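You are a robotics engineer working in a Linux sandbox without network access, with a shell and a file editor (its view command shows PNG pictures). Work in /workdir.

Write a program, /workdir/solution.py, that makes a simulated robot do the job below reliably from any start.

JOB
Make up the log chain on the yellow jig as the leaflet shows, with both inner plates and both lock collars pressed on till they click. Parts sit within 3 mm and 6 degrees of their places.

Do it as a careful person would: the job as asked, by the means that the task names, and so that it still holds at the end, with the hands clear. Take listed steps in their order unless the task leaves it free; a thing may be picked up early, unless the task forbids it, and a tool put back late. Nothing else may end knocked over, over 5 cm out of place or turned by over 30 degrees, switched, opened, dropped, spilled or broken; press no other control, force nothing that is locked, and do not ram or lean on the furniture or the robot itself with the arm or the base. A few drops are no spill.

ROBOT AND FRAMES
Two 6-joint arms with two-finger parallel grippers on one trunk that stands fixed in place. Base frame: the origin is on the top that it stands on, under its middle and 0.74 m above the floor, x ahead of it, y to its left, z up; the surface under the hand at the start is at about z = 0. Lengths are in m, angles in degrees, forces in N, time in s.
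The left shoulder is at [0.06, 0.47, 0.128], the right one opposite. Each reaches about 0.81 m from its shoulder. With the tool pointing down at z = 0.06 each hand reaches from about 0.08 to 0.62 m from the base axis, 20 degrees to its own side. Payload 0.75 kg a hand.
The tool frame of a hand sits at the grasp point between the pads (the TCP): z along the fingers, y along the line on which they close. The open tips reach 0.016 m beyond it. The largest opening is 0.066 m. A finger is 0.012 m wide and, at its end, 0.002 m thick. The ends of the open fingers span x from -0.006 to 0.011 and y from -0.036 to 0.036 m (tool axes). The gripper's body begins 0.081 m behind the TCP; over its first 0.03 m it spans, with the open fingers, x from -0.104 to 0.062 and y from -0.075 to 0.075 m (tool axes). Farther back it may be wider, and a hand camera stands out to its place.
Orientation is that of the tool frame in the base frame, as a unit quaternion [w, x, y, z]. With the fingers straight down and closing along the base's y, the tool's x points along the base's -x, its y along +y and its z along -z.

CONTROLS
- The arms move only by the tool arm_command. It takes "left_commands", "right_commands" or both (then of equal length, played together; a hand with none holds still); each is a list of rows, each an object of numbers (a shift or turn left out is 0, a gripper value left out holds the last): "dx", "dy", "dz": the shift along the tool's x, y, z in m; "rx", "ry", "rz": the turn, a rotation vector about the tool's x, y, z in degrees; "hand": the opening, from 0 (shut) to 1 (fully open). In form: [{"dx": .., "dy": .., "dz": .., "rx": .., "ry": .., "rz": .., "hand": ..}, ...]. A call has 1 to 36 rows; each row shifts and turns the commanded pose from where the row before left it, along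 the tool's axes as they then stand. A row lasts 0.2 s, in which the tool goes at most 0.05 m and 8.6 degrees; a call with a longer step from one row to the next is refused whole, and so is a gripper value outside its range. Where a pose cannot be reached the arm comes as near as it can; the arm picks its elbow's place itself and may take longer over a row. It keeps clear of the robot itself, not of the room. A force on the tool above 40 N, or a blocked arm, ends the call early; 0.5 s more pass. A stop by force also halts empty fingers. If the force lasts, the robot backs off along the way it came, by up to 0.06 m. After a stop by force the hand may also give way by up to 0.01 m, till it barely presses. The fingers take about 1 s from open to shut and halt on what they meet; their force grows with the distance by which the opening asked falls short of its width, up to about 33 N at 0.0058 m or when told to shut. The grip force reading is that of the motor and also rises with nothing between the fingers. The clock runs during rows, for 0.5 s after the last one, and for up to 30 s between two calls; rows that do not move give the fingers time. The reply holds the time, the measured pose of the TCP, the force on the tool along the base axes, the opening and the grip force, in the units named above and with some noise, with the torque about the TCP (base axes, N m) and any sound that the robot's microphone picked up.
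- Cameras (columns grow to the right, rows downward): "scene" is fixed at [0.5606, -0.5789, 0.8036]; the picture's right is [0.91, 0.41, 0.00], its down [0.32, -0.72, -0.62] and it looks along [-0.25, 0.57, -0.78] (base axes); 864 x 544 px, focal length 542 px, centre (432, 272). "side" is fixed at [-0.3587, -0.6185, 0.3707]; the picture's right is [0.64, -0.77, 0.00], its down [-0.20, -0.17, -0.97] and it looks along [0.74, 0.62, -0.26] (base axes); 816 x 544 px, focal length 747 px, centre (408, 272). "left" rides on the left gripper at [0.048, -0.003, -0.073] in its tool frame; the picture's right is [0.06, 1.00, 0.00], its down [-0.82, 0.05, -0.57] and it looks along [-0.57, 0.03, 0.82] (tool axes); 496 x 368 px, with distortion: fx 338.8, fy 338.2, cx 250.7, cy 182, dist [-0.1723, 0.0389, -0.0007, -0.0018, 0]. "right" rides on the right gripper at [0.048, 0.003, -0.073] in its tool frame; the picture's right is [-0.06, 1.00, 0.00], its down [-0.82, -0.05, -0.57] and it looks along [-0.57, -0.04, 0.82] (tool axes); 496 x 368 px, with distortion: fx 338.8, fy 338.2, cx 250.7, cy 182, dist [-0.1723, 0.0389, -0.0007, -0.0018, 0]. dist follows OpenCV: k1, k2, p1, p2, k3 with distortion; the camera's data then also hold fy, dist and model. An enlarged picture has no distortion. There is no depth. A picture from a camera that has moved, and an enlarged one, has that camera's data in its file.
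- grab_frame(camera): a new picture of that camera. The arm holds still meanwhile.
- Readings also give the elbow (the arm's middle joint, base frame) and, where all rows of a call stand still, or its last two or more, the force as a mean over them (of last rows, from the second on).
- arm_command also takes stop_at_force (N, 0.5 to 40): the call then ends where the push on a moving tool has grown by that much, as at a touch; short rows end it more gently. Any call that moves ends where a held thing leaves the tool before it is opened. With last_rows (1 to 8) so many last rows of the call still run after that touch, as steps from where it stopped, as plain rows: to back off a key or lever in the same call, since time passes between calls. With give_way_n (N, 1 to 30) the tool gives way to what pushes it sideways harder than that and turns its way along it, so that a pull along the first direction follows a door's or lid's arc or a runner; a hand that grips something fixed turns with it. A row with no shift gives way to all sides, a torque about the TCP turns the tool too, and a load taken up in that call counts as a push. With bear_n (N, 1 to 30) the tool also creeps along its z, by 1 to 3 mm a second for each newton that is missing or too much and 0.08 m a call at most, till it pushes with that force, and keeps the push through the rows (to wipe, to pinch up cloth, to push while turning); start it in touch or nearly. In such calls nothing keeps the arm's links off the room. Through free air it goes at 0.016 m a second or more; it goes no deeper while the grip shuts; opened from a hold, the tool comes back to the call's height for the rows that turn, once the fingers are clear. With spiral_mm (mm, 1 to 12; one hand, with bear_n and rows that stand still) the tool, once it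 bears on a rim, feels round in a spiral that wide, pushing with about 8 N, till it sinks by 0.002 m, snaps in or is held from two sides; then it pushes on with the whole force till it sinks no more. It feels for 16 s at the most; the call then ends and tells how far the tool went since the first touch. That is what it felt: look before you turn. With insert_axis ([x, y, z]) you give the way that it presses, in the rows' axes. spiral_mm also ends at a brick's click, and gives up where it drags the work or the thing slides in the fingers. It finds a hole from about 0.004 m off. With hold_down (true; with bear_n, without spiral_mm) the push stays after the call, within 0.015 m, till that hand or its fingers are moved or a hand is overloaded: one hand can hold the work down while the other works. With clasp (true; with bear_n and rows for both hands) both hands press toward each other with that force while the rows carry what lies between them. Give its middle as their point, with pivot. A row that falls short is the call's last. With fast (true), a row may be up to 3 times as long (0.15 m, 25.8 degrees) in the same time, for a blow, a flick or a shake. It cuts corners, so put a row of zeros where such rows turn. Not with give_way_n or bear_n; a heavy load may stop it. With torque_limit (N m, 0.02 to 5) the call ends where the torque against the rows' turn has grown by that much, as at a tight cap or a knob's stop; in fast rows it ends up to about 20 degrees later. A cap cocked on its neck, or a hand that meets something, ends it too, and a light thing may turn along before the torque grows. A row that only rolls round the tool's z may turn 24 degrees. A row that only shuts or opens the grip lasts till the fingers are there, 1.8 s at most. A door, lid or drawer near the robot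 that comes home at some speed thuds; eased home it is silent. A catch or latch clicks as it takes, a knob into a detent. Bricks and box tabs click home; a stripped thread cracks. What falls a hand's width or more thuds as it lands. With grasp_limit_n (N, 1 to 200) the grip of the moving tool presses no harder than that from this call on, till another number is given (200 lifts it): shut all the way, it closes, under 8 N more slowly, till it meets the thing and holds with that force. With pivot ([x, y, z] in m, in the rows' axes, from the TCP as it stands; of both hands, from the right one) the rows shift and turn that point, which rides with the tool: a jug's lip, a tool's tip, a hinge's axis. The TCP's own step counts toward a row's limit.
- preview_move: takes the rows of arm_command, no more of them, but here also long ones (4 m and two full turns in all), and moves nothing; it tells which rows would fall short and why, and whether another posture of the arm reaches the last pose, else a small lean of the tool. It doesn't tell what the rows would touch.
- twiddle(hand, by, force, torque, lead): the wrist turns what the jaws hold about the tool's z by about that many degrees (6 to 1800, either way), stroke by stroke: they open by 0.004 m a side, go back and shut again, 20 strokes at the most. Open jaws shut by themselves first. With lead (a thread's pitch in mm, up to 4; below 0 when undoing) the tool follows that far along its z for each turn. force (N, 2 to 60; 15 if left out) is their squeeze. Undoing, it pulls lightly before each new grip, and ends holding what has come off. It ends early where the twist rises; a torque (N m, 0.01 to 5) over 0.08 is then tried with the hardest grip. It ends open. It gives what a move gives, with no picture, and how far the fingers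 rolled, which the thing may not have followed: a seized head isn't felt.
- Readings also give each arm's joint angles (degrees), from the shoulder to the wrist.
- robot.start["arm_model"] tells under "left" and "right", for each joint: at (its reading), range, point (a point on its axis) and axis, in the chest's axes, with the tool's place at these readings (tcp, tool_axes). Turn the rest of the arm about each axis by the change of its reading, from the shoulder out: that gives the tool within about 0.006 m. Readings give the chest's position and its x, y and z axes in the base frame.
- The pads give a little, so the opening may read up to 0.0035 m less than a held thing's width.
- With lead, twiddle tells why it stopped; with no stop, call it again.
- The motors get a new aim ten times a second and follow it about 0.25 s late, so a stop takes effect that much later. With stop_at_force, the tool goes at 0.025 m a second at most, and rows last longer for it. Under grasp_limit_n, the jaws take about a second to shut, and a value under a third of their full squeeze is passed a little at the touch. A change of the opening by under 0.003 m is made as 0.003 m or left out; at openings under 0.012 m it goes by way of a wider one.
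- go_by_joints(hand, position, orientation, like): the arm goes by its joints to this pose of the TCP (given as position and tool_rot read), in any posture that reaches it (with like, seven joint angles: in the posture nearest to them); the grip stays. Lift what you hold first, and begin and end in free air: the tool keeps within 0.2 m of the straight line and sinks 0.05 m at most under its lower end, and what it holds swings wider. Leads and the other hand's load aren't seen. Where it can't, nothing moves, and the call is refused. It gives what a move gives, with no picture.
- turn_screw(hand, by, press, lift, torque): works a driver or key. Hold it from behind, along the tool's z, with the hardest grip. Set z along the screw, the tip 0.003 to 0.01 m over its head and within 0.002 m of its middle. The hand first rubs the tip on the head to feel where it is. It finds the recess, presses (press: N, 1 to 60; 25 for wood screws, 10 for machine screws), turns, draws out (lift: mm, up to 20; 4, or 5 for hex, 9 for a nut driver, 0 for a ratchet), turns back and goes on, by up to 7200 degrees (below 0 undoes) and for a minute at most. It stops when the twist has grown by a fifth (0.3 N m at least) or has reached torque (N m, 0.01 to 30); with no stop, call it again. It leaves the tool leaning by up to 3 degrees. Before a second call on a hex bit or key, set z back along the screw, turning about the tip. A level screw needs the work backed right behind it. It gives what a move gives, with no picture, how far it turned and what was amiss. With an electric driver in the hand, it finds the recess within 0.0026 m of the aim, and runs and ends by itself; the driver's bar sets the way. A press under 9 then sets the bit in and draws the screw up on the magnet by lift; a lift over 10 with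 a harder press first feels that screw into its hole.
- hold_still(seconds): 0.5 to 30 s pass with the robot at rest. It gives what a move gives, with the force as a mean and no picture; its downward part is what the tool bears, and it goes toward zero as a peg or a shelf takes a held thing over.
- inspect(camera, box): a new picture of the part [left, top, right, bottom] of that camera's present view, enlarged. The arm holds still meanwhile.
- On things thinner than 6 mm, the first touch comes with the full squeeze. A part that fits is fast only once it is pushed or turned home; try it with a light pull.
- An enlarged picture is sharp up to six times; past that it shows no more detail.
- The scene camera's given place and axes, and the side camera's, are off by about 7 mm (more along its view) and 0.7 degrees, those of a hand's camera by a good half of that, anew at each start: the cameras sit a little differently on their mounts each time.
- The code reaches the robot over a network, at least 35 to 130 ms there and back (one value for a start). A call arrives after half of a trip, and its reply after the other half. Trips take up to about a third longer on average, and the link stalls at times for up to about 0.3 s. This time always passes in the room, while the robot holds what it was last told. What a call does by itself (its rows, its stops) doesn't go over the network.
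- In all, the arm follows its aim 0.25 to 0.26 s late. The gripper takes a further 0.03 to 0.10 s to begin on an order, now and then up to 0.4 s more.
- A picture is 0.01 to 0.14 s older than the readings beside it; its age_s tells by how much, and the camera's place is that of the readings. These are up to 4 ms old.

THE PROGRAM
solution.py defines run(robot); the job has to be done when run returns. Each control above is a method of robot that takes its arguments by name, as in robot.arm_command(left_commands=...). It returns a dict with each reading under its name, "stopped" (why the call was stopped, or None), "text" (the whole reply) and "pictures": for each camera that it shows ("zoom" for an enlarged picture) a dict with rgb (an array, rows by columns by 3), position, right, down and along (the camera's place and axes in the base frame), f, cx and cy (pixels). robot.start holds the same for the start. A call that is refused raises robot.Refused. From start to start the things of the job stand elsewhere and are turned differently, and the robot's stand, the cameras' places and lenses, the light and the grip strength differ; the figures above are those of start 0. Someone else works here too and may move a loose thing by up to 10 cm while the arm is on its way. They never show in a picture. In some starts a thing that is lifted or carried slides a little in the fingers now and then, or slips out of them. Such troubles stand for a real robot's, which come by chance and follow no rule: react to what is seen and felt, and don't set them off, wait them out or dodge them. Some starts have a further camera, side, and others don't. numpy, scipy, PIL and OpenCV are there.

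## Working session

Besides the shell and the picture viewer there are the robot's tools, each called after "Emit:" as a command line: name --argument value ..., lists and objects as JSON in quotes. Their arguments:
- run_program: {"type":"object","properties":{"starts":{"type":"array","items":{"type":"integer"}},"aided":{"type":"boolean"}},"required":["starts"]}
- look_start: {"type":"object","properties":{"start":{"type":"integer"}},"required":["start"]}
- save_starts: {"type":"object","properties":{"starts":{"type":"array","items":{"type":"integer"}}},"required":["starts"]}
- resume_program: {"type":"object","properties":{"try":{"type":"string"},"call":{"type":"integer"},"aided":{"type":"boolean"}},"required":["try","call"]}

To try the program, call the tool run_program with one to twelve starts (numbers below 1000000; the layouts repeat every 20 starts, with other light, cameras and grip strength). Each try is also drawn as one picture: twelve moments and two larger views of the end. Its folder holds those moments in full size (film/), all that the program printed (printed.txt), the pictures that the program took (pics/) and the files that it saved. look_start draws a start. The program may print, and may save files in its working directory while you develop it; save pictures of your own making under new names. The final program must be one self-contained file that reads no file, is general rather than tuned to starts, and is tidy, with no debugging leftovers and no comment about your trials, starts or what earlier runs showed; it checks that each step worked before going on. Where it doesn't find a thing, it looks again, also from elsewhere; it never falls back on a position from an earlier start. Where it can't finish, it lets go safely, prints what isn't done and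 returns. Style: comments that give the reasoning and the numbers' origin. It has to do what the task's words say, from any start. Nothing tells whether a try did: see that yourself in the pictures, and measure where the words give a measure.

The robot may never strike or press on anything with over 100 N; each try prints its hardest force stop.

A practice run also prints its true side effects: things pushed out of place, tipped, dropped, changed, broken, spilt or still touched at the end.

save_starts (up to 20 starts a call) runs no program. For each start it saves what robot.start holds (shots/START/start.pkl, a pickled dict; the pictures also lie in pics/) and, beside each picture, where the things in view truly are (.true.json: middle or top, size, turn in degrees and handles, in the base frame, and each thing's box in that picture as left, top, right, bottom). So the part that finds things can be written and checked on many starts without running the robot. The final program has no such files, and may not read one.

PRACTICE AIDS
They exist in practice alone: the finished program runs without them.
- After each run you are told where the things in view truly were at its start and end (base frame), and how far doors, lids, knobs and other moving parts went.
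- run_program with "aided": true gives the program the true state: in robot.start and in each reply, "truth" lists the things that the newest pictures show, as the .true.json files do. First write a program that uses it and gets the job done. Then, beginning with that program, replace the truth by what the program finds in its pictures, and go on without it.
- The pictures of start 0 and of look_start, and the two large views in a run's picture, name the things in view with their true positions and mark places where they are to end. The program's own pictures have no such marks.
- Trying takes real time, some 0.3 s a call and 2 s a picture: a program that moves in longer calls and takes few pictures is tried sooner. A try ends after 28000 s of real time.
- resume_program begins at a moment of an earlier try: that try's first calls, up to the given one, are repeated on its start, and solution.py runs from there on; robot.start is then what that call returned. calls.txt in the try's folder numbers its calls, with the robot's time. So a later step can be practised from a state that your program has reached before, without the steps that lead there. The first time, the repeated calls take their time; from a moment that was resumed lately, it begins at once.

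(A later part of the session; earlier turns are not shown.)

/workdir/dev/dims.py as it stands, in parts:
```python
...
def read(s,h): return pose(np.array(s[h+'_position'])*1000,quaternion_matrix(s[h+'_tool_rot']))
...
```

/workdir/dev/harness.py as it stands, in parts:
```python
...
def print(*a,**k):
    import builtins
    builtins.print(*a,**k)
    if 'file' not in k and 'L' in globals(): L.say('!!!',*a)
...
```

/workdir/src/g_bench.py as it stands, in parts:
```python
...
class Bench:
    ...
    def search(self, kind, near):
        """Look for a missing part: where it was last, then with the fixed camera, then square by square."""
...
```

```bash
cd /workdir; cat > tmp/t_pl.py <<'EOF'
import glob,re
for f in sorted(glob.glob('runs/02[6-9]*/trace.txt')+glob.glob('runs/032*/trace.txt')):
    T=open(f).read().split('\n');i=[k for k,l in enumerate(T) if ' verify' in l][0]
    S=T[max(0,i-14):i+1];g=[l for l in T[:i] if 's grip' in l][-1]
    so=[l for l in S if 'sight off' in l][-1].split('off')[1];lo=[l for l in S if 'lower short' in l][-1].split('short')[1];ih=[l for l in S if 'in hand' in l][-1].split('hand')[1]
    print(f[5:17],re.search('left|right',g)[0][0],re.sub(' +',' ',ih[:6]+ih[ih.index('['):ih.index('gap')]+so+lo+(' WIG' if any('wiggle' in l for l in S) else '')+T[i].split('verify')[1]))
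EOF
python3 tmp/t_pl.py
```

```text
026_start105 l  0.76 [ 3.32 -32.93 59.66] [ 0.25 -0.04 -57.3 ] [-0.1 0.24 7.21 -0.31 0.23 7.1 ] -0.20 miss 0.63 F [ 1.5 -0.1 1. ] 0.79 [ 0.47 -0.11 0. ] [-0. 0. 0.]
026_start111 l  0.80 [ 3.88 -32.87 60.97] [ 0.03 -0.11 -57.3 ] [0.1 0.02 6.91 0. 0.01 6.68] -0.42 miss 0.28 F [ 0.5 -0.5 0.1] 0.77 [0.38 0.15 0. ] [-0. 0. -0.1]
026_start112 l  0.81 [ 3.79 32.62 59.13] [ -0.12 0.5 -57.29] [0.25 0.09 7.59 0.17 0.1 7.59] -0.19 miss 0.91 F [ 2.2 -3.5 7.3] 0.83 [0.24 0.18 0.72] [-0.41 0.16 -0.29]
026_start113 l  0.80 [ 2.56 -32.65 60.25] [ 0.37 -0.39 -57.29] [ 0.28 -0.05 6.88 0.33 -0.05 7.09] 0.42 miss 1.13 F [ 1.1 -1.8 2.1] 0.80 [-0.68 -0.47 0.86] [-0.34 0. -0.16]
026_start114 l  0.73 [-7.44 32.81 59.99] [ 10.42 0.31 -56.34] [ 0.02 -0.45 8.17 0.17 -0.45 7.89] 0.46 miss 0.70 F [ 0.9 -0.9 1.5] 0.79 [0.57 0.01 0. ] [ 0. -0. 0.1]
026_start115 l  0.74 [ 5.44 -32.63 60.89] [ 0.06 -0.4 -57.29] [-0.13 0.34 7.76 0.36 0.32 7.7 ] 3.82 miss 0.77 F [ 0.9 -2.1 9.5] WIG 0.74 [1.11 2.53 2.07] [ 6.2 0.19 -1.56]
026_start116 l  0.82 [ 4.37 -32.72 61.01] [ 0.16 -0.29 -57.29] [-0.11 0.73 6.32 -0.16 0.73 6.43] -0.56 miss 1.51 F [-0.2 0. -0.3] 0.72 [1.15 0.9 0. ] [-0. 0. -0.23]
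026_start117 l  0.76 [ 2.73 -31.79 61.66] [ 9.96 0.04 -56.42] [ 0.05 0.01 7.82 -0.13 0.02 7.85] 0.88 miss 0.39 F [0.6 1.3 5.5] 0.75 [-0.04 0.13 0. ] [-0. 0. 0.28]
026_start118 l  0.73 [ 2.91 -32.68 59.38] [ 0.29 -0.33 -57.29] [0.38 0.31 7.04 0.47 0.31 7.42] 0.61 miss 0.61 F [ 1.8 -0.6 9.5] 0.76 [-0.22 0.24 0.85] [-0.6 0.05 -0.26]
026_start119 l  0.77 [ 3.46 33.01 59.78] [ 0.22 0.01 -57.3 ] [-0.22 0.14 7.7 0.01 0.15 7.89] -0.16 miss 0.61 F [ 1.4 -1.3 1.6] 0.85 [ 0.1 -0.29 0.67] [0.42 0.11 0.11]
026_start120 l  0.84 [ 3.17 32.83 60.95] [ 0.19 0.24 -57.29] [-0. -0.35 7.01 -0.21 -0.35 6.81] 0.40 miss 0.60 F [0.4 0.6 0.8] 0.84 [ 0.8 -0.22 0. ] [ 0. -0. -0.12]
026_start121 l  0.80 [-21.13 32.19 57.24] [ 24.5 0.96 -51.78] [-0.23 -0.13 6.92 -0.23 -0.13 6.77] 0.74 miss 1.39 F [-0.3 -1.7 6.3] 0.73 [1.17 0.12 0. ] [-0. -0. -0.38]
027_start122 l  0.69 [ 2.9 33.06 60.24] [ 0.17 -0.07 -57.3 ] [-0.27 -0.08 6.59 -0.16 -0.09 6.57] -0.39 miss 0.87 F [ 1.1 -1.4 4.3] 0.80 [-0.71 -0.43 0.92] [ 0.32 0.08 -0.13]
027_start123 l  0.87 [10.92 -0.05 20.67] [ 19.83 -0.05 -53.75] [ 0.38 -0.35 7.22 0.38 -0.35 7.47] 0.40 miss 0.42 F [ 2. -3. 4.3] 0.81 [0.01 0.43 0. ] [ 0. -0. -0.3]
027_start124 l  0.77 [ 4.42 32.5 61.09] [ 0.2 0.58 -57.29] [-0.51 0.28 6.09 0.04 0.28 5.69] 3.84 miss 0.76 F [ 4.3 -3.6 8.2] WIG 0.77 [-0.35 0.6 0. ] [-0. 0. -0.26]
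027_start125 l  0.72 [ 4.43 33.15 59.41] [ -0.21 -0.12 -57.3 ] [ 0.31 -0.03 8.74 -0.11 -0.03 8.56] -0.04 miss 0.37 F [ 2.7 -2.2 2.1] 0.80 [0.18 0.03 0. ] [-0. 0. -0.]
027_start126 l  0.82 [ 22.78 -32.88 58.72] [-19.7 -0.13 -53.8 ] [-0.32 -0.08 6.95 -0.35 -0.08 6.9 ] 0.78 miss 0.21 F [ 0.9 -1.6 8.7] 0.76 [0.32 1.27 0. ] [-0. 0. -0.04]
027_start127 l  0.73 [ 3.84 33.16 60.05] [ 0.03 -0.13 -57.3 ] [-0.14 0.21 7.54 -0.11 0.21 7.69] 0.28 miss 0.36 F [ 0.8 -0.7 2.2] 0.80 [ 0.44 -0.02 0. ] [-0. 0. -0.18]
027_start128 l  0.74 [ 2.89 -33.03 60.48] [ 0.37 0.06 -57.29] [-0.01 0.1 6.3 0.22 0.09 6.4 ] -0.74 miss 0.59 F [ 0.9 -1.5 3.4] 0.76 [0.22 0.37 0. ] [-0. 0. -0.33]
027_start129 l  0.70 [ 4.4 -32.63 59.98] [ 0.49 -0.4 -57.29] [-0.41 0.99 8.76 -0.49 0.99 8.86] 4.08 miss 0.66 F [ 1.6 -1.1 8.2] WIG 0.72 [0.03 0.56 0. ] [-0. 0. -0.49]
027_start130 l  0.85 [ 3.6 -32.7 60.83] [ 0.07 -0.3 -57.29] [ 0.03 0.21 6.27 -0.1 0.21 6.33] -0.18 miss 0.82 F [ 0.9 -2.6 6.5] 0.82 [0.58 0.39 0. ] [-0. -0. 0.01]
027_start131 l  0.80 [ 4.28 -32.86 60.61] [ 0.15 -0.11 -57.3 ] [ 0.13 -0.13 6.64 0.29 -0.13 6.35] 0.19 miss 0.24 F [ 0.4 -0.9 0.2] 0.76 [0.28 0.41 0. ] [-0. 0. -0.34]
027_start132 l  0.79 [ 4.39 32.9 60.32] [ 0.18 0.13 -57.3 ] [0.14 0.26 7.22 0.33 0.26 7.22] 0.11 miss 0.19 F [ 1.1 -0.5 1.9] 0.81 [-0.82 0.31 -0. ] [-0. 0. 0.05]
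027_start133 l  0.85 [ 2.58 -32.5 59.9 ] [ 0.26 -0.56 -57.29] [ 0.2 -0.13 5.84 -0.06 -0.13 5.76] -0.36 miss 0.27 F [0.9 0.8 3.9] 0.81 [0.37 0.28 0. ] [-0. 0. 0.08]
028_start133 l  0.82 [ 3.63 -32.76 60.6 ] [ -0.09 -0.26 -57.3 ] [0.48 0.01 8.26 0.48 0.01 8.33] 0.04 miss 0.82 F [-0.6 -1.1 1.9] 0.80 [0.79 0.3 0. ] [-0. 0. -0.18]
028_start134 l  0.78 [ 3.01 -32.92 59.53] [ 0.14 -0.1 -57.3 ] [-0.21 -0.12 6.47 -0.33 -0.12 6.47] -0.13 miss 0.74 F [1.2 0.3 1.2] 0.76 [-0.03 -0.13 0. ] [-0. 0. -0.23]
028_start135 l  0.78 [ 5.23 -32.92 61.21] [ 0.07 -0.1 -57.3 ] [-0.06 0.13 6.02 0.04 0.13 6.07] 0.35 miss 0.41 F [ 1.9 -0.7 1.9] 0.82 [0.32 0.57 0. ] [-0. 0. -0.17]
028_start136 l  0.83 [ 2.79 -32.48 64.88] [ -3.11 -0.29 -57.21] [ 0.01 -0.4 7.13 -0.03 -0.39 6.98] 0.35 miss 0.16 F [0.7 0.6 3.7] 0.82 [0.54 0.02 0. ] [-0. 0. 0.04]
028_start137 r  0.81 [ 1.03 28.28 63.46] [ 20.03 0.51 -53.68] [0.31 0.15 6.85 0.08 0.15 6.9 ] 0.59 miss 0.46 F [-1.3 0.3 4.7] 0.70 [-0.66 0.78 0. ] [-0. 0. 0.4]
028_start138 l  0.76 [ 3.1 -33.07 60.45] [ 0.05 0.09 -57.3 ] [-0.02 0.46 6.06 0.04 0.46 6.23] 0.04 miss 0.50 F [ 1.5 -0.2 2.5] 0.77 [0.28 0.59 0. ] [-0. 0. -0.22]
028_start139 l  0.76 [ 4.35 32.94 60.4 ] [ -0.1 0.13 -57.3 ] [-0.17 0.17 10.32 -0.56 0.14 10.25] 0.07 miss 0.59 F [ 4.7 -6. 3.3] 0.83 [ 0.2 -0.53 0. ] [0. 0. 0.18]
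028_start140 l  0.79 [ 3.69 32.8 60.11] [ 0.14 0.26 -57.3 ] [-0.2 -0.41 11.3 0.22 -0.41 10.93] 0.46 miss 0.76 F [1.7 0.6 0.8] 0.81 [ 0.63 -0.09 0. ] [ 0. -0. 0.3]
028_start141 l  0.85 [-24.31 32.58 54.92] [ 26.36 0.26 -50.87] [ 0.11 -0.32 6.08 0.46 -0.32 6.28] 0.59 miss 1.22 F [-1.1 -1.3 10.8] 0.76 [1.24 0.59 0. ] [-0. -0. -0.08]
028_start142 l  0.81 [ 3.62 33.03 59.52] [ 0.22 0.02 -57.3 ] [-0.34 -0.06 6.13 -0.4 -0.05 5.92] -0.50 miss 0.51 F [ 6. -4.4 7.6] 0.84 [ 0.4 -0.59 0. ] [ 0. -0. -0.08]
028_start143 l  0.87 [ 9.65 -0.13 20.34] [ 19.87 0.02 -53.74] [ 0.05 -0.06 7.61 0.22 -0.07 7.54] 0.82 miss 0.62 F [ 1.9 -4.5 8.6] 0.82 [0.19 0.23 0. ] [ 0. -0. -0.56]
028_start144 l  0.72 [ 3.82 33.01 60.84] [ 0.01 -0.01 -57.3 ] [-0.18 0.34 6.53 -0.23 0.34 6.65] 2.55 miss 1.49 F [ 2.1 -2.8 6.8] WIG 0.78 [-0.57 0.64 0. ] [-0. 0. -0.82]
029_start145 l  0.74 [ 4.65 33.02 60.74] [ -0.03 0.02 -57.3 ] [ 0.3 -0.12 7.18 0.32 -0.12 7.32] 3.76 miss 1.30 F [ 2.7 -2.4 9.1] WIG 0.78 [1. 2.58 2.57] [6.24 0.12 0.05]
029_start146 l  0.83 [ 22.64 -32.72 58.92] [-19.55 -0.28 -53.86] [ 0.08 -0.1 7.62 0.21 -0.1 7.62] 0.80 miss 0.76 F [ 0. -0.5 6.9] 0.79 [0.86 1.35 0. ] [-0. -0. 0.07]
029_start147 l  0.78 [ 1.81 32.64 63.47] [ -0.59 0.45 -57.29] [ 0.12 -0.68 11.18 0.32 -0.68 11.16] 0.25 miss 0.52 F [-0.4 -0.8 1.2] 0.80 [ 0.44 -0.1 0. ] [-0. 0. -0.02]
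029_start148 l  0.80 [ 3.5 -32.87 60.47] [ 0.1 -0.09 -57.3 ] [ 0.16 -0.44 6.99 -0.11 -0.44 6.99] -0.14 miss 0.84 F [ 0.6 -0.7 3.2] 0.80 [ 0.78 -0.03 0. ] [-0. 0. 0.03]
029_start149 l  0.80 [ 2.27 -32.9 60.28] [ 0.58 -0.09 -57.29] [-0.17 -0.35 8.04 -0.26 -0.35 7.89] 0.40 miss 0.68 F [ 0.2 -1.6 4.4] 0.78 [-0.46 0. 0. ] [-0. 0. -0.14]
029_start150 l  0.75 [ 5.02 -32.89 60.91] [ 0.08 -0.11 -57.3 ] [-0.15 0.23 7.43 -0.24 0.23 7.36] -0.33 miss 0.15 F [-0.1 -0.8 2. ] 0.79 [0.28 0.13 0. ] [-0. 0. -0.15]
029_start151 l  0.78 [ 3.83 -32.8 60.7 ] [ 0.23 -0.19 -57.3 ] [-0.02 0.17 5.62 -0.07 0.17 5.9 ] -0.12 miss 0.32 F [ 0.3 -0.1 1.7] 0.79 [0.62 0.4 0. ] [-0. 0. -0.18]
029_start152 l  0.65 [ 5.22 33.19 60.47] [ -0.11 -0.08 -57.3 ] [0.3 0.33 5.82 0.1 0.33 5.93] -0.40 miss 0.26 F [ 2.2 -2.6 2.7] 0.74 [0.72 0.47 0. ] [-0. 0. -0.39]
029_start153 l  0.79 [ 4.39 -32.78 60.85] [ 0.08 -0.19 -57.3 ] [ 0.04 -0.35 6.98 -0.1 -0.35 6.91] -0.15 miss 0.12 F [0.1 0.1 1.9] 0.74 [ 0.26 -0.05 0. ] [-0. 0. -0.07]
029_start154 l  0.72 [-7.54 33.06 59.94] [ 10.43 0. -56.34] [ 0.05 -0.19 7.04 -0.09 -0.2 7.07] 0.33 miss 0.31 F [ 0.8 -0.8 0.7] 0.79 [ 0.57 -0.15 0. ] [ 0. -0. 0.25]
029_start155 l  0.77 [ 5.12 -32.86 60.3 ] [ -0.13 -0.14 -57.3 ] [-0.17 0.2 7.53 -0.33 0.2 8.07] 1.00 miss 0.71 F [ 2.3 -1.8 8.6] 0.74 [0.6 0.61 0. ] [-0. 0. -0.17]
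029_start156 l  0.81 [ 3.32 -32.8 60.71] [ 0.21 -0.17 -57.3 ] [0.31 0.09 6.91 0.22 0.09 7.07] -0.29 miss 0.88 F [ 1.2 -1.6 3.8] 0.75 [0.77 0.63 0. ] [-0. 0. -0.14]
032_start333 l  0.79 [ 4.27 -35.61 60.08] [ 0.26 -0.14 -57.3 ] [ 0.34 -0.03 6.86 0.2 -0.03 7.1 ] 0.39 miss 0.66 F [1.5 0.2 2.8] 0.81 [ 0.56 -0. 0.52] [-0.53 0.26 0.11]
```

```bash
cd /workdir && cat mkfinal.sh && ls src && ./mkfinal.sh && wc solution.py && grep -n -i "debug\|trial\|run 0\|start [0-9]" solution.py | head; awk 'length>128' solution.py | head
```

```text
#!/bin/bash
cd /workdir; cat src/*.py | grep -v '# DEBUG' > solution.py; python3 -c "import solution"; rm -rf __pycache__
a_geom.py
b_vision.py
c_kin.py
d_parts.py
e_arm.py
f_find.py
g_bench.py
h_plan.py
i_job.py
  2416  16140 126295 solution.py
```

```bash
cd /workdir && sed -n 1,420p solution.py
```

```text
"""Make up the log chain on the yellow jig.

The leaflet's order is: the pin link into the jig's middle pocket, a bush link
over each pin and the peg beside it, four rollers over the bushes, two inner
plates pressed on to them, a shim on each pin, the spur plate with its spur
away from the robot, and two lock collars pressed on.

The holes have 0.5 mm of play, while the arms' readings are off by millimetres
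and degrees. So everything is steered by pictures, to which models of the
things are fitted by their edges:

1. The jig anchors all poses. Each arm looks at it from nine sides to learn its
   own errors, then surveys the table for fixtures and loose parts.
2. For each part, an arm and a grip are chosen that also suit its place. The
   part is seen from close by, again between the open fingers, and once more
   in the hand. Over its place it is seen in one picture with the chain.
3. It is lowered gently, let go and seen to lie in its place. A push fit is then
   pressed until its click is heard.

Whatever goes amiss raises a Setback: the hand comes clear, a part that has been
moved or dropped is sought, and the step is tried anew.
"""
import contextlib
import functools
import itertools
import math
from collections import namedtuple

import cv2
import numpy as np
from scipy.linalg import block_diag
from scipy.spatial import ConvexHull, cKDTree

# Lengths are in mm and angles in radians throughout; the robot's metres and
# degrees are converted where they come in and go out. A pose is a 4x4 matrix.
DEG = math.pi / 180
X, Y, Z = np.eye(3)
DOWN = np.diag([-1.0, 1, -1])            # the tool pointing down, its camera on the robot's side


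def turn(vector):
    return cv2.Rodrigues(np.asarray(vector, float))[0]


def turn_of(matrix):
    """The rotation vector of a matrix (Rodrigues rounds tiny turns to zero)."""
    sine = np.array([matrix[2, 1] - matrix[1, 2], matrix[0, 2] - matrix[2, 0],
                     matrix[1, 0] - matrix[0, 1]]) / 2
    if np.linalg.norm(sine) < 1e-3 and np.trace(matrix[:3, :3]) > 0:
        return sine
    return cv2.Rodrigues(np.ascontiguousarray(matrix[:3, :3]))[0].ravel()


def pose(shift=(0, 0, 0), rotation=(0, 0, 0)):
    """A pose from a shift and a rotation (a matrix or a rotation vector)."""
    result = np.eye(4)
    rotation = np.asarray(rotation, float)
    result[:3, :3] = rotation if rotation.ndim == 2 else turn(rotation)
    result[:3, 3] = shift
    return result


def inverse(t):
    return pose(-t[:3, :3].T @ t[:3, 3], t[:3, :3].T)


def carry(t, points):
    return np.asarray(points, float) @ t[:3, :3].T + t[:3, 3]


def six(t):
    """Shift and rotation vector of a pose, as one vector."""
    return np.r_[t[:3, 3], turn_of(t)]


def unit(v):
    return v / np.maximum(np.linalg.norm(v, axis=-1, keepdims=True), 1e-12)


def heading(v):
    return math.atan2(v[1], v[0])


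def nearest_rotation(matrix):
    u, _, v = np.linalg.svd(matrix)
    return u @ v


def quaternion_matrix(q):
    w, v = q[0], np.asarray(q[1:], float)
    return turn(unit(v) * 2 * math.atan2(np.linalg.norm(v), w))


def lifted(t, height):
    return pose(Z * height) @ t


def levelled(t, z, eye=None):
    """A pose made level and brought to a height: straight, or along the line to an eye."""
    ray = Z if eye is None else eye - t[:3, 3]
    return pose(t[:3, 3] + ray * (z - t[2, 3]) / ray[2], Z * heading(t[:3, 0]))


def apart(a, b):
    """The distance between two points as seen from above."""
    return math.hypot(a[0] - b[0], a[1] - b[1])


def box_round(point, reach):
    return point + reach * np.array(list(itertools.product((-1, 1), (-1, 1), (0,))))


def lean_of(t):
    """How far a frame's z axis is from the vertical, pointing up or down."""
    return math.acos(min(1, abs(t[2, 2])))


# ======== Shapes, pictures, and fitting the one to the other

class Shape:
    """A rigid thing in its own frame: convex solids with upright round holes
    (to tell what hides what) and the edges that a picture shows of it."""

    def __init__(self):
        self.solids, self.tubes = [], []
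        self.points, self.tangents = np.empty((0, 3)), np.empty((0, 3))
        self.corners = np.empty((0, 3))

    def solid(self, corners, holes=()):
        planes = np.unique(ConvexHull(corners).equations.round(4), axis=0)
        middle = corners.mean(axis=0)
        self.solids.append((planes, holes, corners, middle, np.linalg.norm(corners - middle, axis=1).max()))
        self.corners = np.vstack([self.corners, corners])
        self.reach = np.linalg.norm(self.corners, axis=1).max()
        return self

    def edge(self, line):
        """Sample a polyline about every mm; short ones more densely."""
        line = np.asarray(line, float)
        steps = np.diff(line, axis=0)
        run = np.r_[0, np.cumsum(np.linalg.norm(steps, axis=1))]
        count = max(round(run[-1]), min(48, round(3 * run[-1])))
        at = (np.arange(count) + 0.5) / count * run[-1]
        i = np.searchsorted(run, at) - 1
        self.points = np.vstack([self.points, line[i] + unit(steps[i]) * (at - run[i])[:, None]])
        self.tangents = np.vstack([self.tangents, unit(steps[i])])
        return self

    def loop(self, outline, z):
        return self.edge(raised(np.vstack([outline, outline[:1]]), z))

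    def slab(self, outline, bottom, top, holes=()):
        self.solid(np.vstack([raised(outline, bottom), raised(outline, top)]), holes)
        for z in (bottom, top):
            self.loop(outline, z)
            for x, y, radius in holes:
                self.loop(circle(x, y, radius), z)
        return self

    def turned(self, x, radius, bottom, top, bevel, foot_bevel=0, bore=0, bore_bevel=0):
        """A pin or ring round the upright line through (x, 0)."""
        rims = [(radius, bottom + foot_bevel), (radius, top - bevel), (radius - bevel, top)]
        self.solid(np.vstack([raised(circle(x, 0, r, 20), z) for r, z in rims]), [(x, 0, bore)] if bore else ())
        if bore:
            rims += [(bore + bore_bevel, top), (bore, top - bore_bevel), (bore, bottom + bore_bevel)]
        for r, z in rims:
            self.loop(circle(x, 0, r), z)
        self.tubes.append((x, radius, bottom + foot_bevel, top - bevel))
        return self

    def cloud(self):
        """Points over the shape, for judging clearance: corners, edges and the flanks of round pieces."""
        flanks = [raised(circle(x, 0, radius, 8), z) for x, radius, bottom, top in self.tubes
                  for z in np.arange(bottom, top, 6)]
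        points = np.vstack([self.corners, self.points, *flanks])
        return points[np.unique((points // 3).astype(int), axis=0, return_index=True)[1]]

    def edges_from(self, eye):
        """Edge points and tangents, with the flanks of round pieces as seen from the eye."""
        points, tangents = [self.points], [self.tangents]
        for x, radius, bottom, top in self.tubes:
            away = eye[:2] - (x, 0)
            spread = math.acos(min(1, radius / max(np.linalg.norm(away), 1e-6)))
            heights = np.linspace(bottom, top, 26)[1:-1] if top - bottom > 5 else np.empty(0)
            for angle in (heading(away) - spread, heading(away) + spread):
                points.append(np.outer(heights, Z) + (x + radius * math.cos(angle), radius * math.sin(angle), 0))
                tangents.append(np.tile(Z, (len(heights), 1)))
        return np.vstack(points), np.vstack(tangents)

    def hides(self, points, eye, margin=-0.08):
        """Which of the lines from the points to the eye pass through the shape.
        The solids are taken a hair smaller, so that none hides its own edges."""
        hidden = np.zeros(len(points), bool)
        rays = eye - points
        for planes, holes, _, middle, radius in self.solids:
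            share = np.clip(np.sum((middle - points) * rays, axis=1) / np.sum(rays * rays, axis=1), 0, 1)
            near = np.flatnonzero(~hidden & (np.linalg.norm(points + share[:, None] * rays - middle, axis=1)
                                             < radius + max(margin, 0)))
            if not len(near):
                continue
            height = points[near] @ planes[:, :3].T + planes[:, 3] - margin
            slope = rays[near] @ planes[:, :3].T
            slope[np.abs(slope) < 1e-9] = 1e-9
            crossing = -height / slope
            enter = np.maximum(np.where(slope < 0, crossing, 0).max(axis=1), 0)
            leave = np.minimum(np.where(slope > 0, crossing, 1).min(axis=1), 1)
            hit = enter < leave
            for x, y, bore in holes:
                ends = [np.linalg.norm(points[near, :2] + t[:, None] * rays[near, :2] - (x, y), axis=1)
                        for t in (enter, leave)]
                hit &= np.maximum(*ends) > bore - margin
            hidden[near[hit]] = True
        return hidden


def circle(x, y, radius, sides=48):
    angles = np.arange(sides) * 2 * math.pi / sides
    return np.c_[x + radius * np.cos(angles), y + radius * np.sin(angles)]


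def rectangle(x0, x1, y0, y1):
    return np.array([[x0, y0], [x1, y0], [x1, y1], [x0, y1]], float)


def stadium(half_pitch, radius, sides=10):
    angles = np.linspace(-math.pi / 2, math.pi / 2, sides + 1)
    end = np.c_[half_pitch + radius * np.cos(angles), radius * np.sin(angles)]
    return np.vstack([end, -end])


def raised(outline, z):
    return np.c_[outline, np.full(len(outline), float(z))]


def sureness(shift, degrees):
    """The information matrix of a pose with these standard deviations."""
    return np.diag(1 / np.r_[np.ones(3) * shift, np.ones(3) * degrees * DEG] ** 2)


def level_sureness(shift, degrees):
    """The same for a thing that can only slide and turn on what it lies on."""
    return sureness([shift, shift, 0.01], [0.01, 0.01, degrees])


class Body:
    """A shape at a pose."""

    def __init__(self, shape, at):
        self.shape, self.pose = shape, at

    def hides(self, points, eye, **how):
        back = inverse(self.pose)
        return self.shape.hides(carry(back, points), carry(back, eye), **how)

    def may_hide(self, other, eye):
        """Whether the balls round the two bodies overlap as seen from the eye."""
        rays = [body.pose[:3, 3] - eye for body in (self, other)]
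        spread = sum(math.asin(min(1, body.shape.reach / np.linalg.norm(ray))) for body, ray in zip((self, other), rays))
        return spread > 90 * DEG or unit(rays[0]) @ unit(rays[1]) > math.cos(spread)

    def placed(self, points):
        return carry(self.pose, points)

    def distance(self, points, enough):
        """How far the nearest of the points is from the body (a little too low near its corners)."""
        local = carry(inverse(self.pose), points)
        return min((planes[:, :3] @ local.T + planes[:, 3:]).max(axis=0).min(initial=enough)
                   for planes, *_ in self.shape.solids)


class Room:
    """The bodies that a hand has to keep clear of."""

    def __init__(self, bodies):
        self.cloud = np.vstack([np.empty((0, 3)), *(body.placed(body.shape.cloud) for body in bodies)])
        self.planes, boxes = [], []
        for body in bodies:
            for planes, _, corners, *_ in body.shape.solids:
                self.planes.append(planes @ inverse(body.pose))
                boxes.append([body.placed(corners).min(axis=0), body.placed(corners).max(axis=0)])
        self.boxes = np.reshape(boxes, (-1, 2, 3))

    def clearance(self, bodies, enough=20, floor=0.0):
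        """What doesn't rise above the floor is left out: the fingertips may come down on that."""
        least = enough
        for body in bodies:
            points = body.placed(body.shape.cloud)
            low, high = points.min(axis=0) - max(least, 1), points.max(axis=0) + max(least, 1)
            low[2] = max(low[2], floor + 1.2)
            near = np.all((self.boxes[:, 0] < high) & (self.boxes[:, 1] > low), axis=1)
            for planes in itertools.compress(self.planes, near):
                least = min(least, (planes[:, :3] @ points.T + planes[:, 3:]).max(axis=0).min())
            if near.any():
                least = body.distance(self.cloud[np.all((self.cloud < high) & (self.cloud > low), axis=1)], least)
        return least


def lowest(bodies):
    return min(body.placed(body.shape.corners)[:, 2].min() for body in bodies)


class Claims:
    """The edges of a picture that are accounted for, each with a weight."""

    def __init__(self):
        self.tree, self.weights = cKDTree(np.empty((0, 4))), []

    @staticmethod
    def marks(pixels, normals):
        """Edge points as vectors that lie 1 apart at 2.6 pixels or at 40 degrees, so a crossing edge is another one."""
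        doubled = (normals @ (1, 1j)) ** 2 / (2 * math.sin(40 * DEG))
        return np.c_[pixels / 2.6, doubled.real, doubled.imag]

    def add(self, pixels, normals, weight):
        self.tree = cKDTree(np.vstack([self.tree.data, self.marks(pixels, normals)]))
        self.weights = np.r_[self.weights, np.full(len(pixels), weight)]

    def weights_at(self, pixels, normals):
        """Zero where no edge is claimed."""
        return np.r_[self.weights, 0][self.tree.query(self.marks(pixels, normals), distance_upper_bound=1)[1]]


class View:
    """An undistorted picture and the pose of its camera (x right, y down, z along)."""

    def __init__(self, picture, at, table=None):
        self.rgb, self.pose = picture["rgb"], at
        self.table = table                   # the table's colour in this camera
        # Pixel centres lie at half numbers in the camera's data, at whole ones in the array.
        self.f, self.centre = picture["f"], np.array([picture["cx"], picture["cy"]]) - 0.5
        self.size = np.array(self.rgb.shape[1::-1])
        smooth = cv2.GaussianBlur(self.rgb.astype(np.float32), (0, 0), 0.7)
        self.gx = cv2.Sobel(smooth, cv2.CV_32F, 1, 0, scale=1 / 8)
        self.gy = cv2.Sobel(smooth, cv2.CV_32F, 0, 1, scale=1 / 8)
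        # Most of a picture is flat, so the median gradient measures its grain.
        self.grain = max(float(np.median(np.linalg.norm(self.gx[::3, ::3], axis=2))), 0.5)
        self.blinds = []                     # bodies that only hide: the fingers
        self.claims = Claims()
        self.blurred = {}

    @property
    def eye(self):
        return self.pose[:3, 3]

    def project(self, points):
        local = carry(inverse(self.pose), points)
        return local[..., :2] / np.maximum(local[..., 2:], 1) * self.f + self.centre

    def rays(self, pixels):
        flat = (np.asarray(pixels, float) - self.centre) / self.f
        return np.concatenate([flat, np.ones_like(flat[..., :1])], axis=-1) @ self.pose[:3, :3].T

    def on_level(self, pixels, z):
        rays = self.rays(pixels)
        return self.eye + rays * ((z - self.pose[2, 3]) / rays[..., 2:])

    def from_above(self, corner, size, z, step=1.0):
        """The picture laid on a level: an array indexed [x, y] from that corner on,
        and which of it the camera sees past the fingers."""
        first = carry(inverse(self.pose), [*corner, z])
        local = (first + step * np.arange(size[0])[:, None, None] * self.pose[0, :3]).astype(np.float32) \
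            + (step * np.arange(size[1])[:, None] * self.pose[1, :3]).astype(np.float32)
        pixels = local[..., :2] / np.maximum(local[..., 2:], 1) * np.float32(self.f) + self.centre.astype(np.float32)
        free = np.ones(self.rgb.shape[:2], np.uint8)
        for blind in self.blinds:
            for _, _, corners, *_ in blind.shape.solids:
                outline = cv2.convexHull(self.project(blind.placed(corners)).astype(np.int32))
                cv2.polylines(cv2.fillConvexPoly(free, outline, 0), [outline], True, 0, 5)
        if step not in self.blurred:
            fineness = step * self.f / np.linalg.norm(self.eye - self.on_level(self.centre, 0))
            self.blurred[step] = cv2.GaussianBlur(self.rgb, (0, 0), max(0.6, 0.5 * fineness)).astype(np.float32)
        return (cv2.remap(self.blurred[step], pixels, None, cv2.INTER_LINEAR, borderMode=cv2.BORDER_REPLICATE),
                cv2.remap(free, pixels, None, cv2.INTER_NEAREST) > 0)

    def footprint(self, area, margin=0):
        """The rectangle of an area that a hand's camera sees, without the far and slanting part."""
        corners = self.on_level(np.array([[0, 0], [1, 0], [1, 0.7], [0, 0.7]]) * self.size, 0)[:, :2]
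        return np.clip([corners.min(axis=0) - margin, corners.max(axis=0) + margin], *area)

    def table_colour(self, area):
        image, seen = self.from_above(area[0], ((area[1] - area[0]) / 5).astype(int), 0, 5)
        return np.median(image[seen], axis=0)

    def holds(self, pixels, border=3):
        return np.all((pixels > border) & (pixels < self.size - 1 - border), axis=-1)

    def visible_edges(self, body, scene, spacing=5):
        """Points of the body's edges that the camera can see, about so many pixels
        apart: in the body's frame, in the picture, their normals there, and what
        share they are of those that it would see with nothing in the way."""
        eye = self.eye
        own_eye = carry(inverse(body.pose), eye)
        points, tangents = body.shape.edges_from(own_eye)
        every = max(1, round(spacing * np.linalg.norm(own_eye) / self.f))
        points, tangents = points[::every], tangents[::every]
        facing = ~body.shape.hides(points, own_eye)
        world = body.placed(points)
        pixels = self.project(world)
        seen = np.flatnonzero(facing & self.holds(pixels))
        for other in scene:
            if other is not body and other.may_hide(body, eye):
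                seen = seen[~other.hides(world[seen], eye)]
        for blind in self.blinds:
            seen = seen[~blind.hides(world[seen], eye, margin=0.6)]
        along = unit(self.project(carry(body.pose, points[seen] + 0.1 * tangents[seen])) - pixels[seen])
        return points[seen], pixels[seen], along[:, ::-1] * (1, -1), len(seen) / max(facing.sum(), 1)

    def contrast(self, pixels, normals, reach):
        """How steeply the colour changes across an edge, in units of the grain,
        at each half pixel along its normal."""
        offsets = np.arange(-2 * reach, 2 * reach + 1) / 2
        along = normals[:, ::-1] * (-1, 1)
        line = pixels[:, None] + offsets[:, None] * normals[:, None]
        gx = gy = 0
        for shift in (-2, 0, 2):
            where = (line + shift * along[:, None]).astype(np.float32)
            gx = gx + cv2.remap(self.gx, where, None, cv2.INTER_CUBIC) / 3
            gy = gy + cv2.remap(self.gy, where, None, cv2.INTER_CUBIC) / 3
        across, lengthwise = (np.linalg.norm(gx * d[:, None, :1] + gy * d[:, None, 1:], axis=2)
```

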